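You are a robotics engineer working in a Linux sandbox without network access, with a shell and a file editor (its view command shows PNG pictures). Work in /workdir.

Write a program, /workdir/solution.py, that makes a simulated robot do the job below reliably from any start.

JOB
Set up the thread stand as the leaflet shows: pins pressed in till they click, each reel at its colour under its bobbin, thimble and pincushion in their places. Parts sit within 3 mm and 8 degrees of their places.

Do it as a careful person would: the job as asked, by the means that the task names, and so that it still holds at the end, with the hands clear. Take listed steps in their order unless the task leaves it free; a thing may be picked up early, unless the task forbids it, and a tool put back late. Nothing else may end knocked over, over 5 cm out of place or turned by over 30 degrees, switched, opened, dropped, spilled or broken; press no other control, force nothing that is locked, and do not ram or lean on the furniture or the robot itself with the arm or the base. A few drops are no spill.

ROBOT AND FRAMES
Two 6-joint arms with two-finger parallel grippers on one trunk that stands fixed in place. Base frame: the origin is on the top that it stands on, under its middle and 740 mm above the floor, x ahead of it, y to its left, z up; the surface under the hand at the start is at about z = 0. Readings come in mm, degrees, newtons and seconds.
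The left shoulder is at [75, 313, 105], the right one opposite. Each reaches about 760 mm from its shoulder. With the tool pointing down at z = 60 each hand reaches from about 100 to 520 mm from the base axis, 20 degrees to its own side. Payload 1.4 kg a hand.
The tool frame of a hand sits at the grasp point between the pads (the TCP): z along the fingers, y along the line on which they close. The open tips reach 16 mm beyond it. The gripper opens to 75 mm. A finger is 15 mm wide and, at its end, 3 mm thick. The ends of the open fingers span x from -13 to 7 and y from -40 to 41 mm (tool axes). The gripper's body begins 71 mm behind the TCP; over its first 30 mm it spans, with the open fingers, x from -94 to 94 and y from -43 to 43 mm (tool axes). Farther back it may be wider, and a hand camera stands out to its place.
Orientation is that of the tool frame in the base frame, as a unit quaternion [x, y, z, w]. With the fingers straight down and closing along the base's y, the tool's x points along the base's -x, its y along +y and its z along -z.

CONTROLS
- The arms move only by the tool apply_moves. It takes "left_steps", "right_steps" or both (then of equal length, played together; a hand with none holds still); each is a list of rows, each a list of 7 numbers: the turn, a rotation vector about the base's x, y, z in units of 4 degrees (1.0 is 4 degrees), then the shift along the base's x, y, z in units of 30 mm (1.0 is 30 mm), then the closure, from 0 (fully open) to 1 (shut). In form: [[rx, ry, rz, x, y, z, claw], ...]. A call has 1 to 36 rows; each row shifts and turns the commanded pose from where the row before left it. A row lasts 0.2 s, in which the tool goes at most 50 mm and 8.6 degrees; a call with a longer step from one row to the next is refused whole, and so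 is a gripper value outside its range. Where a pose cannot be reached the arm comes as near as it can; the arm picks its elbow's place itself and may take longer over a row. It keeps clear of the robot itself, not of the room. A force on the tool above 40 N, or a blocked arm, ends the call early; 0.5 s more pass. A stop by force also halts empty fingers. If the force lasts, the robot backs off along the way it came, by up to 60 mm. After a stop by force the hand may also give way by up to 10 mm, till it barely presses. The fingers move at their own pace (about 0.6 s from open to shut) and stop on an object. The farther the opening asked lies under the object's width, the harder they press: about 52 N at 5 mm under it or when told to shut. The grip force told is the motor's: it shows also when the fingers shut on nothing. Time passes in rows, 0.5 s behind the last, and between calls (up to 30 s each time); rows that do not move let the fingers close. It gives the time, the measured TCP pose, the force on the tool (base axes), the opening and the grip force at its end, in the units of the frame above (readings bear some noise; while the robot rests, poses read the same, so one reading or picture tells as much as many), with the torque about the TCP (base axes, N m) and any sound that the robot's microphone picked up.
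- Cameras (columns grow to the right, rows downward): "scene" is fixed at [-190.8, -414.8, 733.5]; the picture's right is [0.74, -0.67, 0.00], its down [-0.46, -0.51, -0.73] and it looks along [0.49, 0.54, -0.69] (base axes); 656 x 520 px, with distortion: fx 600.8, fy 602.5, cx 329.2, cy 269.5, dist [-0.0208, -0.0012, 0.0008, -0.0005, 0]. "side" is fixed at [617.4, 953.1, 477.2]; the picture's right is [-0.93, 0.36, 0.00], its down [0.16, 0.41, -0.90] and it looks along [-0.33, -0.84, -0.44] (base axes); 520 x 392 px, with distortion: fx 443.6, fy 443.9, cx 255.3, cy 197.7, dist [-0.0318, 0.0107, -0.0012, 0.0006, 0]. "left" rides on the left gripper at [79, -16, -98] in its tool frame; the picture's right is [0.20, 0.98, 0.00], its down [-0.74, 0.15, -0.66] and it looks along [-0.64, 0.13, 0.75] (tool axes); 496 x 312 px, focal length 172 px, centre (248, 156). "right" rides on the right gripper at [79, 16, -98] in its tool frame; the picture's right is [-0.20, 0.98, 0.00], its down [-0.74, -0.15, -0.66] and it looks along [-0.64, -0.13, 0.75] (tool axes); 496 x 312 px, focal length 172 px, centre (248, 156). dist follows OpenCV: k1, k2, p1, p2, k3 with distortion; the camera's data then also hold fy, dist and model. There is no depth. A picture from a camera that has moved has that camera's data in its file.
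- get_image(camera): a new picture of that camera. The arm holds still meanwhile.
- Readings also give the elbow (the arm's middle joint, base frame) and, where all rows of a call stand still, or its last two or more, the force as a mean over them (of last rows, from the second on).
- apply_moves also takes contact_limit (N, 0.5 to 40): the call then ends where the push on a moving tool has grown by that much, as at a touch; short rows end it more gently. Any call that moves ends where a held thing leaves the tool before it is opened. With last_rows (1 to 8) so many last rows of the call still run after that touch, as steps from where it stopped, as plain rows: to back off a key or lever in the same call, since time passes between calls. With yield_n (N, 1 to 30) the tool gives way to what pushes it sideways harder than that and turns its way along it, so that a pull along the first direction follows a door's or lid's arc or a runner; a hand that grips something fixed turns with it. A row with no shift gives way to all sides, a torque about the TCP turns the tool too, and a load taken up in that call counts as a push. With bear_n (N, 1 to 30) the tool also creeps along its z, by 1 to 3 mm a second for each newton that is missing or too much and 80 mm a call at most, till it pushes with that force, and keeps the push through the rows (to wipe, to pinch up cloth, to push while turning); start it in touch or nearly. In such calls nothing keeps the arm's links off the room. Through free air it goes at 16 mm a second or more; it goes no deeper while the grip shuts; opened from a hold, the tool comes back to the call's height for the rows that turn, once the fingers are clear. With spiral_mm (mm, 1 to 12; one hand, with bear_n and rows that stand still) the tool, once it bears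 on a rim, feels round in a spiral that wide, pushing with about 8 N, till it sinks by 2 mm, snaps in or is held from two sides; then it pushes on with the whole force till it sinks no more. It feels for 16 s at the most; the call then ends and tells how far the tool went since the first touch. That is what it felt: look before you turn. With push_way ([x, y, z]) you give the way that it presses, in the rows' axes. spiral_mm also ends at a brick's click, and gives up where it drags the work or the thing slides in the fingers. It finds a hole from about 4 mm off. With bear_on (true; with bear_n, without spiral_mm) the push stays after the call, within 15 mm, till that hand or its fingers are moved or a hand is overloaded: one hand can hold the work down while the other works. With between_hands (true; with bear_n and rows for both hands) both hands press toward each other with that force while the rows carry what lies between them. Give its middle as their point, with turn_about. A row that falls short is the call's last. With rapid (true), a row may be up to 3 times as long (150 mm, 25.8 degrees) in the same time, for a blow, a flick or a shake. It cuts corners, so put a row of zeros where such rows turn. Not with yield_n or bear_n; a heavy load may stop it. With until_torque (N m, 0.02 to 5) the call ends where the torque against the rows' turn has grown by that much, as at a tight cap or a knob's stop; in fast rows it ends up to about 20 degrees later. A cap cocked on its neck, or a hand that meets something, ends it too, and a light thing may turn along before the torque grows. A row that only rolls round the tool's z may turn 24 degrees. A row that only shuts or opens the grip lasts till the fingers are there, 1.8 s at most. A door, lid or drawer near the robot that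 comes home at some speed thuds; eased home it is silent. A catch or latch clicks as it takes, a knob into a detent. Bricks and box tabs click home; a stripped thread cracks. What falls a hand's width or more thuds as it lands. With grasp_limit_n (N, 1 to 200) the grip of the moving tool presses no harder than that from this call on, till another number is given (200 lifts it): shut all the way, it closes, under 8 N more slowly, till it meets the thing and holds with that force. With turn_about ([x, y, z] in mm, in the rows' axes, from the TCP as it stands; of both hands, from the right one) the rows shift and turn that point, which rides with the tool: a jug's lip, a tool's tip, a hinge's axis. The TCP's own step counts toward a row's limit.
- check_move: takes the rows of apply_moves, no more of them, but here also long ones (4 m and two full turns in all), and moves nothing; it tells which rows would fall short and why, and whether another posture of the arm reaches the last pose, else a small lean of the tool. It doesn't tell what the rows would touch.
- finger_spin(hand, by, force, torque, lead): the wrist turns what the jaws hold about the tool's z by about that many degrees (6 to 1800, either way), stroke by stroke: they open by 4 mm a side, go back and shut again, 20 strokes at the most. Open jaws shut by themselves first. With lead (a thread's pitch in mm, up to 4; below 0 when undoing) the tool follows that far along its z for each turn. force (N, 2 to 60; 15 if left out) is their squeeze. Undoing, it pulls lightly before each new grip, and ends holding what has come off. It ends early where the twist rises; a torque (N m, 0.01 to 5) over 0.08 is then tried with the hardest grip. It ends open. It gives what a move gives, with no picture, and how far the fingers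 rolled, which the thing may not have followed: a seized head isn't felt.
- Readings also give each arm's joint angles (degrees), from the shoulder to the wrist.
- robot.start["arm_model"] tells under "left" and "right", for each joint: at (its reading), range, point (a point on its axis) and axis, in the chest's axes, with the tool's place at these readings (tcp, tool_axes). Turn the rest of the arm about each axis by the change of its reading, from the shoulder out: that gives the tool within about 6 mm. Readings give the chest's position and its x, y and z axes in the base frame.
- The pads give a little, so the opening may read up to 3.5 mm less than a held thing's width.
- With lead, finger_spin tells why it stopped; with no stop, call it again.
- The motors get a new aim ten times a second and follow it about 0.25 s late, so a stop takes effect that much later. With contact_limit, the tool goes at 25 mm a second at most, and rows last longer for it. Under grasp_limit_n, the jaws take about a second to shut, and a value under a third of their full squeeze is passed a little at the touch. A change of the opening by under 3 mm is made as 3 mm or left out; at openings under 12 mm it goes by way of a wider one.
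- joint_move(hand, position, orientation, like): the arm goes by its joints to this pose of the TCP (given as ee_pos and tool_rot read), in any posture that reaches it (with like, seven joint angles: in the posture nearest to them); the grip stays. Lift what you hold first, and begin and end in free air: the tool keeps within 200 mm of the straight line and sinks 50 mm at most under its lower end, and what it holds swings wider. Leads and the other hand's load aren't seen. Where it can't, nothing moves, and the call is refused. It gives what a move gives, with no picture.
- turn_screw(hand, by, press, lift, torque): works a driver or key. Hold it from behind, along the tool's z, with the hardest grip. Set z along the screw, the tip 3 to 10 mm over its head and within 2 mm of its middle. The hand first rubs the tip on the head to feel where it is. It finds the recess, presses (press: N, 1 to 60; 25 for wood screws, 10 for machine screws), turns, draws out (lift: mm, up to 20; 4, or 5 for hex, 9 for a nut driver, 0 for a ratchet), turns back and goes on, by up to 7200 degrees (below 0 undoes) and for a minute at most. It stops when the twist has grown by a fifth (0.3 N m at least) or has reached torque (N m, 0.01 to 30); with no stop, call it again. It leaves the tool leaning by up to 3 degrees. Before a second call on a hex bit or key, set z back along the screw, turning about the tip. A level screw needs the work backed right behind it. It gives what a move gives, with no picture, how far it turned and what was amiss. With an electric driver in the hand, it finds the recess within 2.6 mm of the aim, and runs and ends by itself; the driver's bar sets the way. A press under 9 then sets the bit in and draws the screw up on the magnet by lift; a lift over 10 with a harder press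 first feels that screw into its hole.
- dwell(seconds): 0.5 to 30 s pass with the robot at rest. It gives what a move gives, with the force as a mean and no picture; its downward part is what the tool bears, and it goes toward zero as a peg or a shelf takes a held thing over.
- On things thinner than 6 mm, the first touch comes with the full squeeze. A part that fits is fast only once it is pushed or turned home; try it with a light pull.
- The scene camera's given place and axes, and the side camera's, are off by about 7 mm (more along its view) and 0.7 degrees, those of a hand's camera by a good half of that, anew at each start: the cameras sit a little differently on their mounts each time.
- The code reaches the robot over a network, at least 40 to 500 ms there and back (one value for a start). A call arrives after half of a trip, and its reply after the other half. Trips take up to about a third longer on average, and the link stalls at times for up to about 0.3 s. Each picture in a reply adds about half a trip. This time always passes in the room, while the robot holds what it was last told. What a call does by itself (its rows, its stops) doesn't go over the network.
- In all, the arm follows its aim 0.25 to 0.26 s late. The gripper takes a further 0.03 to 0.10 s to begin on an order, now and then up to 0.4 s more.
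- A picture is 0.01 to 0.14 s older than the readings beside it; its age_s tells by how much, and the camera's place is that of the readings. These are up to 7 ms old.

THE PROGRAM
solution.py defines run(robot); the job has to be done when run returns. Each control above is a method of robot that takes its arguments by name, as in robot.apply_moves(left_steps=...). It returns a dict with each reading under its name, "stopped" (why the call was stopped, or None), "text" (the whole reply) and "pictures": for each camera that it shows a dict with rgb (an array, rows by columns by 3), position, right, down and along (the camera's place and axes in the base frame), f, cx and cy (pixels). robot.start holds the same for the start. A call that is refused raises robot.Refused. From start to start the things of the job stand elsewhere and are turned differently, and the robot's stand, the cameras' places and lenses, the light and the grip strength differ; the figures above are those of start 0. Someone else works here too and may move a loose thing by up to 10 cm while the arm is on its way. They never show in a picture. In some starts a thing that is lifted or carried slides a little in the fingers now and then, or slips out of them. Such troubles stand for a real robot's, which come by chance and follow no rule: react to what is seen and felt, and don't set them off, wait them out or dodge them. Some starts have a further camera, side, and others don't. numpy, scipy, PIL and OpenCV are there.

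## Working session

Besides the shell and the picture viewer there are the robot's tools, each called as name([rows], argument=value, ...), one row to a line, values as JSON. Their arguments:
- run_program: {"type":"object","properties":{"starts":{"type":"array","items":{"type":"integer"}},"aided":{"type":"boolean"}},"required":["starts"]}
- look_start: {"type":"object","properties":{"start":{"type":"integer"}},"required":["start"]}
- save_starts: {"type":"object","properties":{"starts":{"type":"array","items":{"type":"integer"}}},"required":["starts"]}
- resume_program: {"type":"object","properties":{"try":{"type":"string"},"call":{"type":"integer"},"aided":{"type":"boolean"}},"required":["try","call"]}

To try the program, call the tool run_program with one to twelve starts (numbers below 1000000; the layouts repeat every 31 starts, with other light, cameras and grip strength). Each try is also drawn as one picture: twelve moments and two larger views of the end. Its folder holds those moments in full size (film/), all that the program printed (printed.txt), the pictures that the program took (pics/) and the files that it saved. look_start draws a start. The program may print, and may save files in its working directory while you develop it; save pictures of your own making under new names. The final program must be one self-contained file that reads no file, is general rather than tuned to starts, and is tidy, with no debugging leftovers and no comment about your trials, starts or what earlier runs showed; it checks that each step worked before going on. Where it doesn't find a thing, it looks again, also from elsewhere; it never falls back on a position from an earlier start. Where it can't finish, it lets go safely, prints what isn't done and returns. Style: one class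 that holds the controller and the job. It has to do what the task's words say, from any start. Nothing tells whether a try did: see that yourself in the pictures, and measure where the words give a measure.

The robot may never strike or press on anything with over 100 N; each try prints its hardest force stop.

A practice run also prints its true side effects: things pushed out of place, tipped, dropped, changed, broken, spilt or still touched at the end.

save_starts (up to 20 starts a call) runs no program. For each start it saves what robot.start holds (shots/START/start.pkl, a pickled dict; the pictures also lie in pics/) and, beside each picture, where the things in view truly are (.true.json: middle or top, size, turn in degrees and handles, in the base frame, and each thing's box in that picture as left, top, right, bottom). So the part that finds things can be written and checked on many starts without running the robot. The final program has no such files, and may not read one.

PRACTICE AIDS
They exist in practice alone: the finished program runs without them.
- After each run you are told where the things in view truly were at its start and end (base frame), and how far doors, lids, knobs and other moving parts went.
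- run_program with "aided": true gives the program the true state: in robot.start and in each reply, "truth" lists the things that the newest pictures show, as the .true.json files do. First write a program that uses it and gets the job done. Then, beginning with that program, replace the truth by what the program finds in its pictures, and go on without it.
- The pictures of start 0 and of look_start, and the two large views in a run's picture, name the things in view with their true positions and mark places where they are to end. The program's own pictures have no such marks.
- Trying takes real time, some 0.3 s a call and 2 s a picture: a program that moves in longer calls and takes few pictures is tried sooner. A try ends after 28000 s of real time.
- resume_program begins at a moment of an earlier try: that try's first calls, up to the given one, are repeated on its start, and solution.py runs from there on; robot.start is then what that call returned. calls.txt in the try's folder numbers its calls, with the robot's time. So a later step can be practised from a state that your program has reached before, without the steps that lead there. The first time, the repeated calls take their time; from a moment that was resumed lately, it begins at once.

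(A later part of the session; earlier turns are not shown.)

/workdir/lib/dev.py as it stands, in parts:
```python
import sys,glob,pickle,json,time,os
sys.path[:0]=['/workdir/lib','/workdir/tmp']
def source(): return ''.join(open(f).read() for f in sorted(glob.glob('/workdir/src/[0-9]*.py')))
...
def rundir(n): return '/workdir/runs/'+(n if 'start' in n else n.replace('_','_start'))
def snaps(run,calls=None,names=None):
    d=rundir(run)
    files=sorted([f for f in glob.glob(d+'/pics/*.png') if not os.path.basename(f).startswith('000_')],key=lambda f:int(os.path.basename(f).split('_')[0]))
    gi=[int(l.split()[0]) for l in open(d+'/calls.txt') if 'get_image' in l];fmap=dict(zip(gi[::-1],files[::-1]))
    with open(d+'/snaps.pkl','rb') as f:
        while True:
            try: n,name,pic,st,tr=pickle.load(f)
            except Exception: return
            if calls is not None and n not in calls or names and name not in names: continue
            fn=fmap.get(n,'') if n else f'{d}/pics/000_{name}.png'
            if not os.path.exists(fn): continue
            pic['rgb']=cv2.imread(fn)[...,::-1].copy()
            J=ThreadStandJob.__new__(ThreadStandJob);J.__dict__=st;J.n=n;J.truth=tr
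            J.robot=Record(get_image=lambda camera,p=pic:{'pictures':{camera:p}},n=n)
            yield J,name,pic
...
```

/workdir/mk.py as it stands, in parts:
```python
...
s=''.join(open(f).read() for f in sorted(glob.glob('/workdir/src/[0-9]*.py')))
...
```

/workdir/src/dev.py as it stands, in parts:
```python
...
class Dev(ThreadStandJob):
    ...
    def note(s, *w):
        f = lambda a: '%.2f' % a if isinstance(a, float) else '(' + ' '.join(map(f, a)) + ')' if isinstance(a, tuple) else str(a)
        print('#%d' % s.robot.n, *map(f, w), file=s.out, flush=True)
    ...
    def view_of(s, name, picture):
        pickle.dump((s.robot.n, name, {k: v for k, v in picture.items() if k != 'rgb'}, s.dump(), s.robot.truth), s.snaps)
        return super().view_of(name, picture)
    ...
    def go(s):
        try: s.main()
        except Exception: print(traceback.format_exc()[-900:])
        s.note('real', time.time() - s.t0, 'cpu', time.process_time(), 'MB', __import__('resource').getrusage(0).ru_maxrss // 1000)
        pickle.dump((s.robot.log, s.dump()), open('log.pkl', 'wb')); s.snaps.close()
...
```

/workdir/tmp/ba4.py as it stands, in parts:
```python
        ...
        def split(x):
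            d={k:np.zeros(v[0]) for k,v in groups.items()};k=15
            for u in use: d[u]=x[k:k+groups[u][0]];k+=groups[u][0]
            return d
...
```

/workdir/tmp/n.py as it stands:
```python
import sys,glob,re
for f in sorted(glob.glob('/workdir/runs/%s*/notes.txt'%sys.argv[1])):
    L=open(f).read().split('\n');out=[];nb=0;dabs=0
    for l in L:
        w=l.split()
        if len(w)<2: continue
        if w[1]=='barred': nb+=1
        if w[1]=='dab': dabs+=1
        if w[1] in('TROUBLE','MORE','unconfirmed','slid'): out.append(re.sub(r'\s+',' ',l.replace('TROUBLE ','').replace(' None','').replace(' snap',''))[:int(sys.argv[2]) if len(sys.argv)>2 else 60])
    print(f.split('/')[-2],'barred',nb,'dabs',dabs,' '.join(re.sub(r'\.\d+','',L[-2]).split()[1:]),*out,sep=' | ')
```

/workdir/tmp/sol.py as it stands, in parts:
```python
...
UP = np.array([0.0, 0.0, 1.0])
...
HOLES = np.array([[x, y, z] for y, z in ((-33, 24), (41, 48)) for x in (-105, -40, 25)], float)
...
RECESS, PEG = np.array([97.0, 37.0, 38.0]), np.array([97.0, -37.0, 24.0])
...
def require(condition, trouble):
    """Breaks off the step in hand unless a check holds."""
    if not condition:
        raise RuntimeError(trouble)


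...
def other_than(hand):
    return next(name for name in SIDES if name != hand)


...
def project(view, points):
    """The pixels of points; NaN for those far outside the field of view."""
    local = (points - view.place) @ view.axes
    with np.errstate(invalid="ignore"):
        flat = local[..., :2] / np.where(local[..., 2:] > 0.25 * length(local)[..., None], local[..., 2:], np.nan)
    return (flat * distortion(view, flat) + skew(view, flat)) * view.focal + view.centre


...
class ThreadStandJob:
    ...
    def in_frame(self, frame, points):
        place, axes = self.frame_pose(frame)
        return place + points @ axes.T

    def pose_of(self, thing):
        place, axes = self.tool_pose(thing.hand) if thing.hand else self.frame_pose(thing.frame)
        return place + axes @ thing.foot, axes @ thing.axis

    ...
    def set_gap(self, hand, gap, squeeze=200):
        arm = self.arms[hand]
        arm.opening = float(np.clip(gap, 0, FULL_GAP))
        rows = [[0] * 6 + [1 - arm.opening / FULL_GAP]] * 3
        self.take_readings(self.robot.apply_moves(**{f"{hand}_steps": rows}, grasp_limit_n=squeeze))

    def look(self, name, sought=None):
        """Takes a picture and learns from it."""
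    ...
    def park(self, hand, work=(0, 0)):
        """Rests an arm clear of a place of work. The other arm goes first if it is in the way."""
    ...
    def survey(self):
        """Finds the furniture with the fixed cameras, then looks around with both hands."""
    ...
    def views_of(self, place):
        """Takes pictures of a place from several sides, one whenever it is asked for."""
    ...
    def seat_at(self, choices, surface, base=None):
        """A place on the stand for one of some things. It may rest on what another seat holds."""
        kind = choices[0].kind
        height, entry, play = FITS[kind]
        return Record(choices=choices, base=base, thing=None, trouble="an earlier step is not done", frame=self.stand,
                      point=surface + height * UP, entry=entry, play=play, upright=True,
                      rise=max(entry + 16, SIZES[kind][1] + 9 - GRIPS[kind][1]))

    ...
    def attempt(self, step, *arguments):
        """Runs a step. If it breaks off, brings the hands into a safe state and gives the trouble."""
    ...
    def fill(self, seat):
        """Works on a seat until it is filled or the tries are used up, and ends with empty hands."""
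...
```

View /workdir/tmp/a.png

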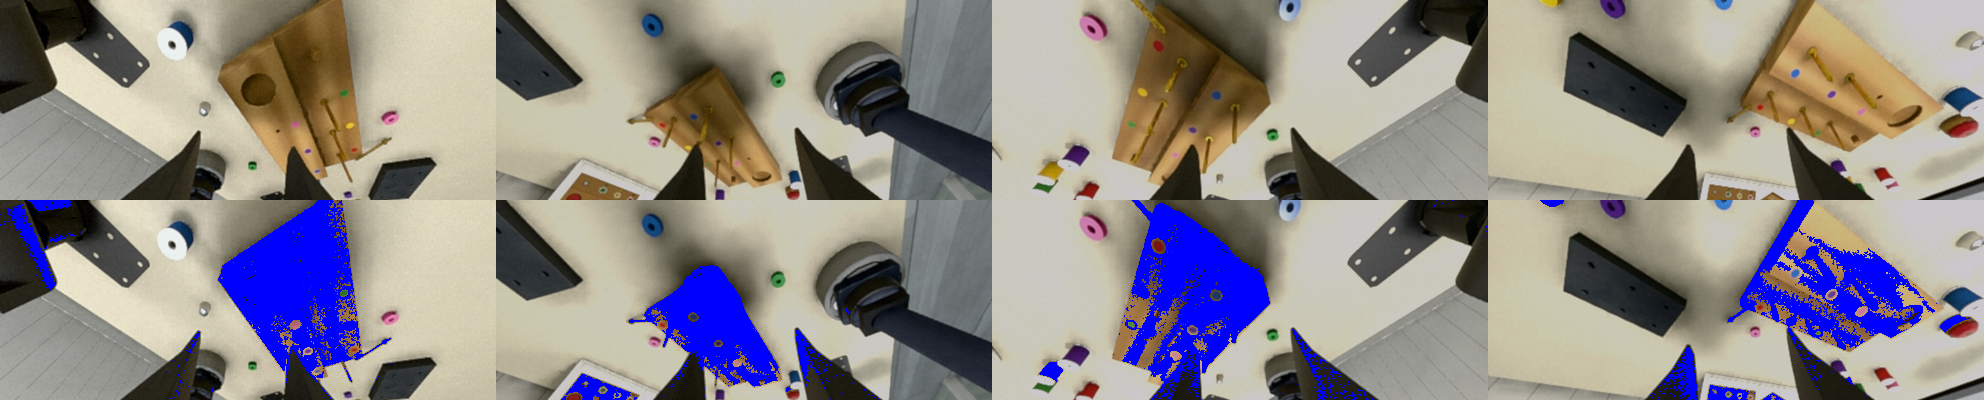

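```bash
cd /workdir && cat > tmp/x_drop0.py <<'E'

class Drop(Dev):
    """Test harness: lets go of things on the way to their seats and photographs where they end."""
    carrying=0
    def drive(s, hand, path, touching=False, push=0.0):
        arm=s.arms[hand];t=arm.load
        if t and s.carrying and s.todrop:
            k=int(len(path)*s.rng.uniform(.35,1.05))
            super().drive(hand,path[:max(k,2)])
            s.note('DROP',t.name,*s.pose_of(t));s.place=s.pose_of(t)[0];s.gone=t
            s.set_gap(hand,arm.gap+2.5);s.set_gap(hand,0)
            require(False,'dropped')
        super().drive(hand,path,touching,push)
    def carry(s,thing,seat,tool):
        foot=s.in_frame(seat.frame,seat.point);s.park(other_than(thing.hand),foot)
        s.carrying=seat.entry
        try: super().carry(thing,seat,tool)
        finally: s.carrying=0
    def discover(s,view):
        keep=s.parts;s.parts=[t for t in keep if not t.fallen]
        try: super().discover(view)
        finally: s.parts=keep
    def drop(s,seat):
        s.todrop,s.gone=True,None
        for _ in range(3):
            if not s.gone: s.attempt(s.advance,seat)
        s.todrop=False
        if s.gone:
            s.note('LOOK')
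            for v in itertools.islice(s.views_of(s.place),3): pass
            for n in s.cameras: s.look(n)
    def main(s):
        s.rng=np.random.default_rng(int(abs(s.robot.start['left_ee_pos'][0])*10));s.todrop=False
        pins = [s.seat_at(s.pins, hole) for hole in HOLES]
        reels = [s.seat_at([reel], *rest) for reel, *rest in zip(s.reels, HOLES, pins)]
        bobbins = [s.seat_at([bobbin], *rest) for bobbin, *rest in zip(s.bobbins, HOLES, reels)]
        others = [s.seat_at([s.thimble], PEG), s.seat_at([s.cushion], RECESS)]
        s.survey()
        if MODE==0:
            for k,seat in enumerate(pins):
                (s.fill if k in(0,3) else s.drop)(seat)
            return
        for seat in pins: s.fill(seat)
        for k,seat in enumerate(reels): (s.fill if k in(0,1,3) else s.drop)(seat)
        for k in (0,1,3): s.drop(bobbins[k])
        for seat in others: s.drop(seat)
MODE=0
def run(robot): Drop(robot).go()
E
python mk.py src/dev.py tmp/x_drop0.py; cat mk.py | head -20
```

```text
import sys,glob
s=''.join(open(f).read() for f in sorted(glob.glob('/workdir/src/[0-9]*.py')))
for a in sys.argv[1:]: s+=open(a).read()
compile(s,'s','exec');open('/workdir/solution.py','w').write(s)
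```

run_program(starts=[10,11,13,14,15,18], aided=true)

```text
start 10: the program ran to its end; ended at 507 s after 246 calls; force stops 0; side effects: none; picture: runs/031_start10/film.png
truly, at the start (base frame, mm): thread stand middle [282.0, -131.0, 24.0], turned -39.0 degrees; red cotton reel middle [375.0, 202.0, 21.0], turned -143.0 degrees; red wound bobbin middle [111.0, -444.0, 6.0], turned 133.0 degrees; yellow cotton reel middle [213.0, 132.0, 21.0], turned 180.0 degrees; yellow wound bobbin middle [124.0, -490.0, 6.0], turned 65.0 degrees; green cotton reel middle [366.0, 268.0, 21.0], turned -46.0 degrees; green wound bobbin middle [166.0, -337.0, 6.0], turned -98.0 degrees; blue cotton reel middle [286.0, 109.0, 21.0], turned -60.0 degrees; blue wound bobbin middle [233.0, -391.0, 6.0], turned -100.0 degrees; purple cotton reel middle [438.0, 46.0, 21.0], turned 159.0 degrees; purple wound bobbin middle [186.0, -391.0, 6.0], turned 48.0 degrees; pink cotton reel middle [294.0, 286.0, 21.0], turned 100.0 degrees; pink wound bobbin middle [244.0, -348.0, 6.0], turned -111.0 degrees; steel thimble middle [355.0, 53.0, 11.0], turned 79.0 degrees; red pincushion middle [105.0, 90.0, 19.0], turned -128.0 degrees; brass reel pin middle [378.0, -344.0, 48.0], turned -92.0 degrees
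truly, at the end (base frame, mm): thread stand middle [282.0, -131.0, 24.0], turned -39.0 degrees; red cotton reel middle [375.0, 202.0, 21.0], turned -143.0 degrees; red wound bobbin middle [111.0, -444.0, 6.0], turned 133.0 degrees; yellow cotton reel middle [213.0, 132.0, 21.0], turned 180.0 degrees; yellow wound bobbin middle [124.0, -490.0, 6.0], turned 65.0 degrees; green cotton reel middle [366.0, 268.0, 21.0], turned -46.0 degrees; green wound bobbin middle [166.0, -337.0, 6.0], turned -98.0 degrees; blue cotton reel middle [286.0, 109.0, 21.0], turned -60.0 degrees; blue wound bobbin middle [233.0, -391.0, 6.0], turned -100.0 degrees; purple cotton reel middle [438.0, 46.0, 21.0], turned 159.0 degrees; purple wound bobbin middle [186.0, -391.0, 6.0], turned 48.0 degrees; pink cotton reel middle [294.0, 286.0, 21.0], turned 100.0 degrees; pink wound bobbin middle [244.0, -348.0, 6.0], turned -111.0 degrees; steel thimble middle [355.0, 53.0, 11.0], turned 79.0 degrees; red pincushion middle [105.0, 90.0, 19.0], turned -128.0 degrees; brass reel pin middle [180.0, -91.0, 49.0], turned -23.0 degrees

start 11: the program ran to its end; ended at 491 s after 286 calls; force stops 0; side effects: none; picture: runs/031_start11/film.png
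truly, at the start (base frame, mm): thread stand middle [340.0, 235.0, 24.0], turned -174.0 degrees; red cotton reel middle [450.0, 562.0, 21.0], turned 126.0 degrees; red wound bobbin middle [223.0, 40.0, 6.0], turned -168.0 degrees; yellow cotton reel middle [158.0, 414.0, 21.0], turned -107.0 degrees; yellow wound bobbin middle [305.0, -162.0, 6.0], turned -137.0 degrees; green cotton reel middle [341.0, 578.0, 21.0], turned 0.0 degrees; green wound bobbin middle [108.0, 164.0, 6.0], turned -128.0 degrees; blue cotton reel middle [366.0, 425.0, 21.0], turned 177.0 degrees; blue wound bobbin middle [166.0, 33.0, 6.0], turned -80.0 degrees; purple cotton reel middle [471.0, 446.0, 21.0], turned -42.0 degrees; purple wound bobbin middle [71.0, 26.0, 6.0], turned -33.0 degrees; pink cotton reel middle [170.0, 655.0, 21.0], turned -116.0 degrees; pink wound bobbin middle [285.0, 14.0, 6.0], turned 69.0 degrees; steel thimble middle [205.0, 488.0, 11.0], turned 138.0 degrees; red pincushion middle [93.0, 439.0, 19.0], turned -125.0 degrees; brass reel pin middle [370.0, 51.0, 48.0], turned -88.0 degrees
truly, at the end (base frame, mm): thread stand middle [340.0, 235.0, 24.0], turned -174.0 degrees; red cotton reel middle [450.0, 562.0, 21.0], turned 126.0 degrees; red wound bobbin middle [223.0, 40.0, 6.0], turned -168.0 degrees; yellow cotton reel middle [158.0, 414.0, 21.0], turned -107.0 degrees; yellow wound bobbin middle [305.0, -162.0, 6.0], turned -137.0 degrees; green cotton reel middle [341.0, 578.0, 21.0], turned 0.0 degrees; green wound bobbin middle [108.0, 164.0, 6.0], turned -128.0 degrees; blue cotton reel middle [366.0, 425.0, 21.0], turned 177.0 degrees; blue wound bobbin middle [166.0, 33.0, 6.0], turned -80.0 degrees; purple cotton reel middle [471.0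, 446.0, 21.0], turned -42.0 degrees; purple wound bobbin middle [71.0, 26.0, 6.0], turned -33.0 degrees; pink cotton reel middle [170.0, 655.0, 21.0], turned -116.0 degrees; pink wound bobbin middle [285.0, 14.0, 6.0], turned 69.0 degrees; steel thimble middle [205.0, 488.0, 11.0], turned 138.0 degrees; red pincushion middle [93.0, 439.0, 19.0], turned -125.0 degrees; brass reel pin middle [441.0, 281.0, 49.0], turned -50.0 degrees

start 13: the program ran to its end; ended at 570 s after 293 calls; force stops 0; side effects: none; picture: runs/031_start13/film.png
truly, at the start (base frame, mm): thread stand middle [276.0, 126.0, 24.0], turned 82.0 degrees; red cotton reel middle [369.0, 416.0, 21.0], turned -74.0 degrees; red wound bobbin middle [93.0, -127.0, 6.0], turned -11.0 degrees; yellow cotton reel middle [347.0, 365.0, 21.0], turned -168.0 degrees; yellow wound bobbin middle [144.0, -224.0, 6.0], turned -159.0 degrees; green cotton reel middle [456.0, 503.0, 21.0], turned 169.0 degrees; green wound bobbin middle [101.0, 38.0, 6.0], turned -56.0 degrees; blue cotton reel middle [146.0, 271.0, 21.0], turned 93.0 degrees; blue wound bobbin middle [249.0, -130.0, 6.0], turned -111.0 degrees; purple cotton reel middle [455.0, 294.0, 21.0], turned -13.0 degrees; purple wound bobbin middle [87.0, -14.0, 6.0], turned 29.0 degrees; pink cotton reel middle [381.0, 496.0, 21.0], turned -174.0 degrees; pink wound bobbin middle [249.0, -75.0, 6.0], turned -112.0 degrees; steel thimble middle [274.0, 374.0, 11.0], turned -141.0 degrees; red pincushion middle [167.0, 431.0, 19.0], turned -99.0 degrees; brass reel pin middle [348.0, -77.0, 48.0], turned -80.0 degrees
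truly, at the end (base frame, mm): thread stand middle [276.0, 126.0, 24.0], turned 82.0 degrees; red cotton reel middle [369.0, 416.0, 21.0], turned -74.0 degrees; red wound bobbin middle [93.0, -127.0, 6.0], turned -11.0 degrees; yellow cotton reel middle [347.0, 365.0, 21.0], turned -168.0 degrees; yellow wound bobbin middle [144.0, -224.0, 6.0], turned -159.0 degrees; green cotton reel middle [456.0, 503.0, 21.0], turned 169.0 degrees; green wound bobbin middle [101.0, 38.0, 6.0], turned -56.0 degrees; blue cotton reel middle [146.0, 271.0, 21.0], turned 93.0 degrees; blue wound bobbin middle [249.0, -130.0, 6.0], turned -111.0 degrees; purple cotton reel middle [455.0, 294.0, 21.0], turned -13.0 degrees; purple wound bobbin middle [87.0, -14.0, 6.0], turned 29.0 degrees; pink cotton reel middle [381.0, 496.0, 21.0], turned -174.0 degrees; pink wound bobbin middle [249.0, -75.0, 6.0], turned -112.0 degrees; steel thimble middle [274.0, 374.0, 11.0], turned -141.0 degrees; red pincushion middle [167.0, 431.0, 19.0], turned -99.0 degrees; brass reel pin middle [295.0, 17.0, 49.0], turned -49.0 degrees

start 14: the program ran to its end; ended at 517 s after 329 calls; force stops 0; side effects: none; picture: runs/031_start14/film.png
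truly, at the start (base frame, mm): thread stand middle [256.0, 100.0, 24.0], turned 7.0 degrees; red cotton reel middle [377.0, 327.0, 21.0], turned -158.0 degrees; red wound bobbin middle [329.0, -321.0, 6.0], turned -23.0 degrees; yellow cotton reel middle [264.0, 386.0, 21.0], turned -35.0 degrees; yellow wound bobbin middle [209.0, -186.0, 6.0], turned 156.0 degrees; green cotton reel middle [486.0, 417.0, 21.0], turned 158.0 degrees; green wound bobbin middle [203.0, -38.0, 6.0], turned -12.0 degrees; blue cotton reel middle [410.0, 233.0, 21.0], turned -41.0 degrees; blue wound bobbin middle [328.0, -32.0, 6.0], turned -133.0 degrees; purple cotton reel middle [345.0, 278.0, 21.0], turned 91.0 degrees; purple wound bobbin middle [80.0, -52.0, 6.0], turned 168.0 degrees; pink cotton reel middle [292.0, 321.0, 21.0], turned -36.0 degrees; pink wound bobbin middle [265.0, -104.0, 6.0], turned 74.0 degrees; steel thimble middle [144.0, 271.0, 11.0], turned -53.0 degrees; red pincushion middle [203.0, 367.0, 19.0], turned -92.0 degrees; brass reel pin middle [400.0, -123.0, 48.0], turned -114.0 degrees
truly, at the end (base frame, mm): thread stand middle [256.0, 100.0, 24.0], turned 7.0 degrees; red cotton reel middle [377.0, 327.0, 21.0], turned -158.0 degrees; red wound bobbin middle [329.0, -321.0, 6.0], turned -23.0 degrees; yellow cotton reel middle [264.0, 386.0, 21.0], turned -35.0 degrees; yellow wound bobbin middle [209.0, -186.0, 6.0], turned 156.0 degrees; green cotton reel middle [486.0, 417.0, 21.0], turned 158.0 degrees; green wound bobbin middle [203.0, -38.0, 6.0], turned -12.0 degrees; blue cotton reel middle [410.0, 233.0, 21.0], turned -41.0 degrees; blue wound bobbin middle [328.0, -32.0, 6.0], turned -133.0 degrees; purple cotton reel middle [345.0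, 278.0, 21.0], turned 91.0 degrees; purple wound bobbin middle [80.0, -52.0, 6.0], turned 168.0 degrees; pink cotton reel middle [292.0, 321.0, 21.0], turned -36.0 degrees; pink wound bobbin middle [265.0, -104.0, 6.0], turned 74.0 degrees; steel thimble middle [144.0, 271.0, 11.0], turned -53.0 degrees; red pincushion middle [203.0, 367.0, 19.0], turned -92.0 degrees; brass reel pin middle [157.0, 54.0, 49.0], turned -66.0 degrees

start 15: the program ran to its end; ended at 490 s after 246 calls; force stops 0; side effects: none; picture: runs/031_start15/film.png
truly, at the start (base frame, mm): thread stand middle [224.0, 28.0, 24.0], turned -12.0 degrees; red cotton reel middle [542.0, 229.0, 21.0], turned 104.0 degrees; red wound bobbin middle [154.0, -328.0, 6.0], turned 9.0 degrees; yellow cotton reel middle [257.0, 281.0, 21.0], turned -96.0 degrees; yellow wound bobbin middle [269.0, -330.0, 6.0], turned 87.0 degrees; green cotton reel middle [371.0, 320.0, 21.0], turned 6.0 degrees; green wound bobbin middle [248.0, -218.0, 6.0], turned 150.0 degrees; blue cotton reel middle [419.0, 130.0, 21.0], turned 149.0 degrees; blue wound bobbin middle [329.0, -186.0, 6.0], turned 123.0 degrees; purple cotton reel middle [345.0, 196.0, 21.0], turned 60.0 degrees; purple wound bobbin middle [306.0, -289.0, 6.0], turned -128.0 degrees; pink cotton reel middle [434.0, 298.0, 21.0], turned -5.0 degrees; pink wound bobbin middle [203.0, -126.0, 6.0], turned 78.0 degrees; steel thimble middle [296.0, 231.0, 11.0], turned -58.0 degrees; red pincushion middle [195.0, 323.0, 19.0], turned -64.0 degrees; brass reel pin middle [384.0, -234.0, 48.0], turned -80.0 degrees
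truly, at the end (base frame, mm): thread stand middle [224.0, 28.0, 24.0], turned -12.0 degrees; red cotton reel middle [542.0, 229.0, 21.0], turned 104.0 degrees; red wound bobbin middle [154.0, -328.0, 6.0], turned 9.0 degrees; yellow cotton reel middle [257.0, 281.0, 21.0], turned -96.0 degrees; yellow wound bobbin middle [269.0, -330.0, 6.0], turned 87.0 degrees; green cotton reel middle [371.0, 320.0, 21.0], turned 6.0 degrees; green wound bobbin middle [248.0, -218.0, 6.0], turned 150.0 degrees; blue cotton reel middle [419.0, 130.0, 21.0], turned 149.0 degrees; blue wound bobbin middle [330.0, -186.0, 6.0], turned 124.0 degrees; purple cotton reel middle [345.0, 196.0, 21.0], turned 60.0 degrees; purple wound bobbin middle [306.0, -289.0, 6.0], turned -128.0 degrees; pink cotton reel middle [434.0, 298.0, 21.0], turned -5.0 degrees; pink wound bobbin middle [203.0, -126.0, 6.0], turned 78.0 degrees; steel thimble middle [296.0, 231.0, 11.0], turned -58.0 degrees; red pincushion middle [195.0, 323.0, 19.0], turned -64.0 degrees; brass reel pin middle [115.0, 16.0, 49.0], turned -15.0 degrees

start 18: the program ran to its end; ended at 529 s after 284 calls; force stops 0; side effects: none; picture: runs/031_start18/film.png
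truly, at the start (base frame, mm): thread stand middle [253.0, 186.0, 24.0], turned -3.0 degrees; red cotton reel middle [370.0, 540.0, 21.0], turned 149.0 degrees; red wound bobbin middle [92.0, -142.0, 6.0], turned 13.0 degrees; yellow cotton reel middle [401.0, 468.0, 21.0], turned -39.0 degrees; yellow wound bobbin middle [197.0, -129.0, 6.0], turned 117.0 degrees; green cotton reel middle [331.0, 648.0, 21.0], turned -41.0 degrees; green wound bobbin middle [103.0, -16.0, 6.0], turned 126.0 degrees; blue cotton reel middle [152.0, 402.0, 21.0], turned 81.0 degrees; blue wound bobbin middle [205.0, -58.0, 6.0], turned -166.0 degrees; purple cotton reel middle [329.0, 434.0, 21.0], turned 78.0 degrees; purple wound bobbin middle [214.0, -8.0, 6.0], turned -108.0 degrees; pink cotton reel middle [254.0, 654.0, 21.0], turned -51.0 degrees; pink wound bobbin middle [280.0, 17.0, 6.0], turned -98.0 degrees; steel thimble middle [167.0, 332.0, 11.0], turned 17.0 degrees; red pincushion middle [179.0, 536.0, 19.0], turned -71.0 degrees; brass reel pin middle [346.0, 8.0, 48.0], turned -75.0 degrees
truly, at the end (base frame, mm): thread stand middle [253.0, 186.0, 24.0], turned -3.0 degrees; red cotton reel middle [370.0, 540.0, 21.0], turned 149.0 degrees; red wound bobbin middle [92.0, -142.0, 6.0], turned 13.0 degrees; yellow cotton reel middle [401.0, 468.0, 21.0], turned -39.0 degrees; yellow wound bobbin middle [197.0, -129.0, 6.0], turned 117.0 degrees; green cotton reel middle [331.0, 648.0, 21.0], turned -41.0 degrees; green wound bobbin middle [103.0, -16.0, 6.0], turned 126.0 degrees; blue cotton reel middle [152.0, 402.0, 21.0], turned 81.0 degrees; blue wound bobbin middle [205.0, -58.0, 6.0], turned -166.0 degrees; purple cotton reel middle [329.0, 434.0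, 21.0], turned 78.0 degrees; purple wound bobbin middle [214.0, -8.0, 6.0], turned -108.0 degrees; pink cotton reel middle [254.0, 654.0, 21.0], turned -51.0 degrees; pink wound bobbin middle [280.0, 17.0, 6.0], turned -98.0 degrees; steel thimble middle [167.0, 332.0, 11.0], turned 17.0 degrees; red pincushion middle [179.0, 536.0, 19.0], turned -71.0 degrees; brass reel pin middle [146.0, 158.0, 49.0], turned -90.0 degrees
```

```bash
cd /workdir && python tmp/n.py 031 50; grep -h "press 10" runs/031*/notes.txt | sed 's/  */ /g' | awk '{printf "%s ", $6 ($6 ~ /]/ ? "" : $7)}' ; cat > tmp/m2.py <<'E'
import sys;sys.path[:0]=['/workdir/lib']
from dev import *
ims=[]
for f in sorted(glob.glob('runs/%s*/notes.txt'%sys.argv[1])):
    run=f.split('/')[1];gi=[int(l.split()[0]) for l in open(rundir(run)+'/calls.txt') if 'get_image' in l]
    calls=[min(g for g in gi if g>int(l.split()[0][1:])) for l in open(f) if ' LOOK' in l]
    for J,name,pic in snaps(run,calls):
        v=J.view_of(name,pic);c=np.clip(project(v,J.place*[1,1,0]+20*UP),[110,80],[386,232]).astype(int)
        im=cv2.resize(pic['rgb'][c[1]-80:c[1]+80,c[0]-110:c[0]+110],None,fx=1.45,fy=1.45,interpolation=cv2.INTER_CUBIC)
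        cv2.putText(im,f'{run[9:]} #{J.n} {J.gone.name} z{J.place[2]:.0f}',(3,14),0,.5,(255,0,0),2);ims.append(im)
n=6;ims+=[0*ims[0]]*(-len(ims)%n)
cv2.imwrite('tmp/a.png',np.concatenate([np.concatenate(ims[k:k+n],1) for k in range(0,len(ims),n)])[...,::-1])
E
python tmp/m2.py 031
```

```text
031_start10 | barred | 0 | dabs | 2 | real 269 cpu 36 MB 223 | #128 dropped | #158 dropped | #218 dropped | #233 dropped
031_start11 | barred | 0 | dabs | 3 | real 268 cpu 38 MB 217 | #134 dropped | #168 dropped | #236 dropped | #272 droppedthud
031_start13 | barred | 0 | dabs | 3 | real 295 cpu 40 MB 215 | #136 dropped | #166 dropped | #235 dropped | #279 dropped
031_start14 | barred | 0 | dabs | 6 | real 291 cpu 39 MB 214 | #141 dropped | #173 dropped | #281 dropped | #311 dropped
031_start15 | barred | 0 | dabs | 2 | real 271 cpu 37 MB 216 | #125 dropped | #155 dropped | #212 dropped | #233 droppedthud
031_start18 | barred | 0 | dabs | 3 | real 287 cpu 37 MB 218 | #123 dropped | #156 dropped | #236 droppedthud | #271 droppedthud
6.54] 6.43] -0.723.76] 12.76] 4.31] 1.5411.81] 4.05] 4.54] 0.2214.74] 6.39] -0.0814.59] 13.86] 0.2314.07] -1.024.25] 5.79] 6.07] 7.24] 14.17] 6.94] 
```

View /workdir/tmp/a.png

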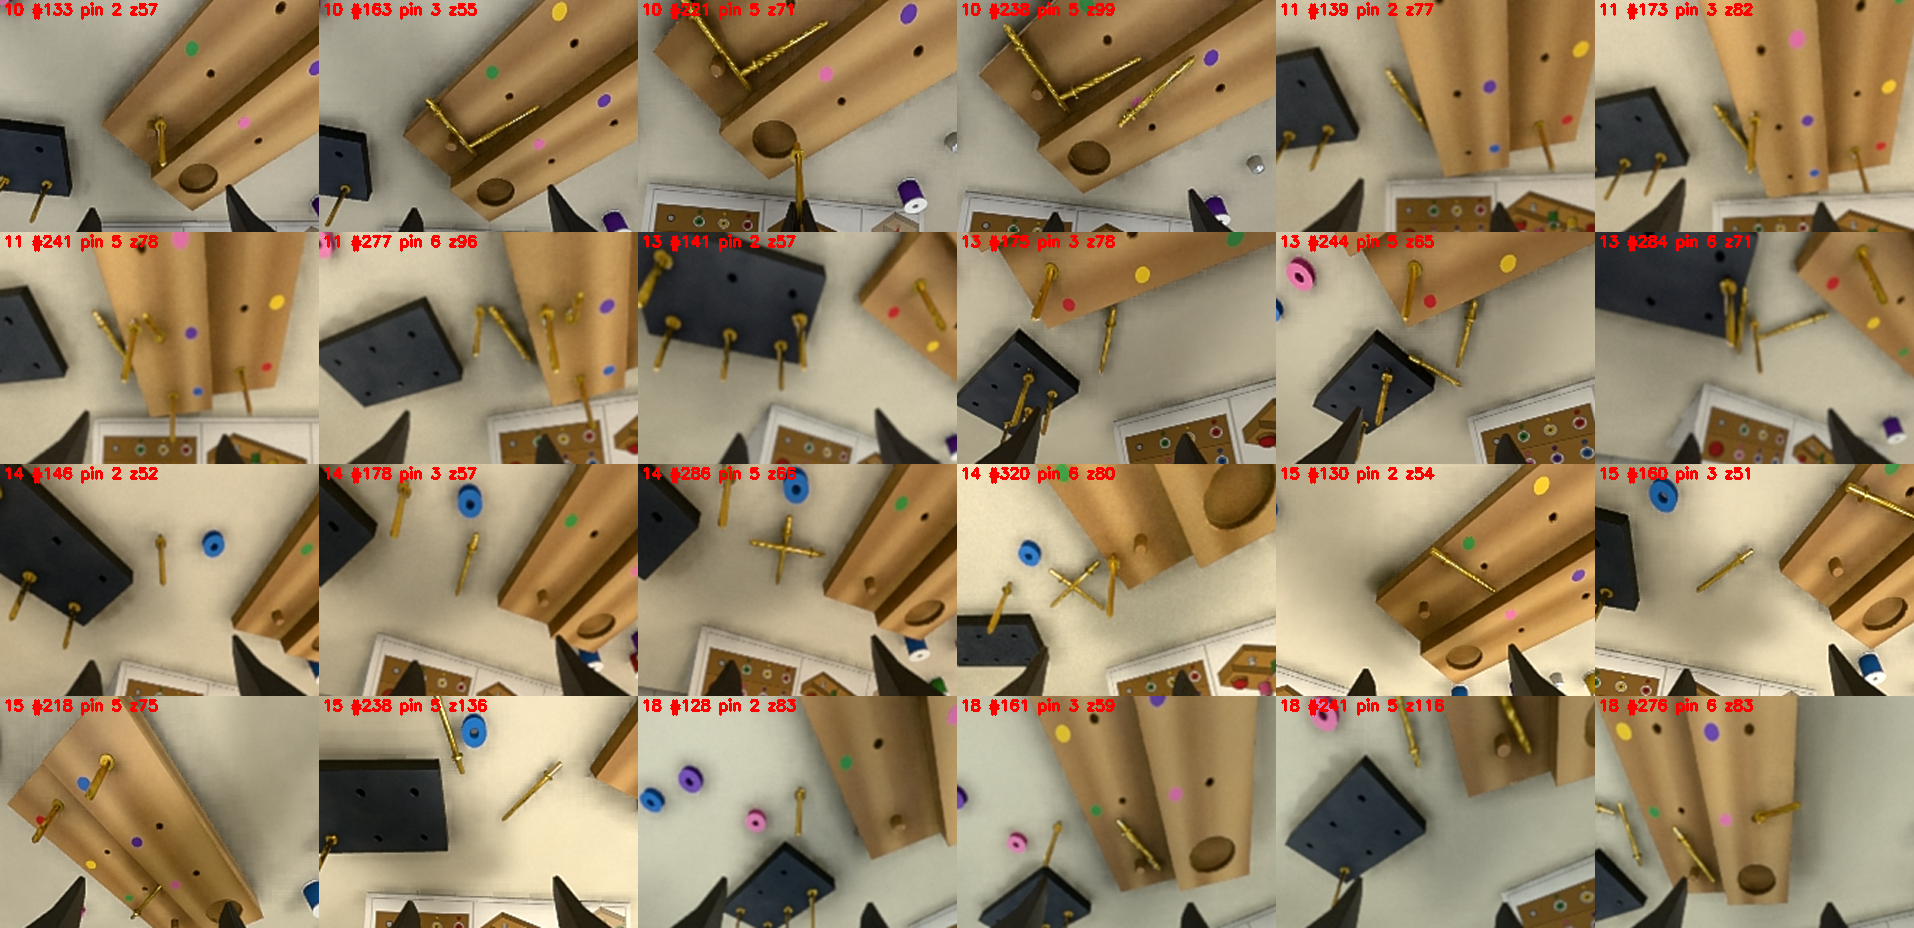

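```bash
cd /workdir && cat > tmp/m3.py <<'E'
import sys;sys.path[:0]=['/workdir/lib']
from dev import *
cols=[]
for run,c in(('031_10',238),('031_11',277),('031_15',218),('031_18',276),('031_14',320),('029_105',356)):
  for J,name,pic in snaps(run,[c]):
    v=J.view_of(name,pic);im=v.image;sl=np.s_[20:180,140:360]
    h,s,val=cv2.split(cv2.cvtColor(im/255,cv2.COLOR_RGB2HSV))
    R,G,B=cv2.split(im)
    y=(G-0.55*R-0.45*B)/(R+G+B+40)*3
    k=np.ones((9,9),np.uint8)
    z=(G-B)/(G+B+20)
    th=lambda a:a-cv2.morphologyEx(a,cv2.MORPH_OPEN,k)
    g=lambda a,lo,hi:np.repeat(np.clip((a-lo)/(hi-lo)*255,0,255)[...,None],3,2)
    cols.append(np.concatenate([cv2.resize(a[sl].astype(np.uint8),None,fx=1.45,fy=1.45) for a in(np.clip(im,0,255),g(h,28,52),g(y,0,.35),g(th(y),0,.2))]))
cv2.imwrite('tmp/a.png',np.concatenate(cols,1)[...,::-1])
E
python tmp/m3.py
```

```text
(no output)
```

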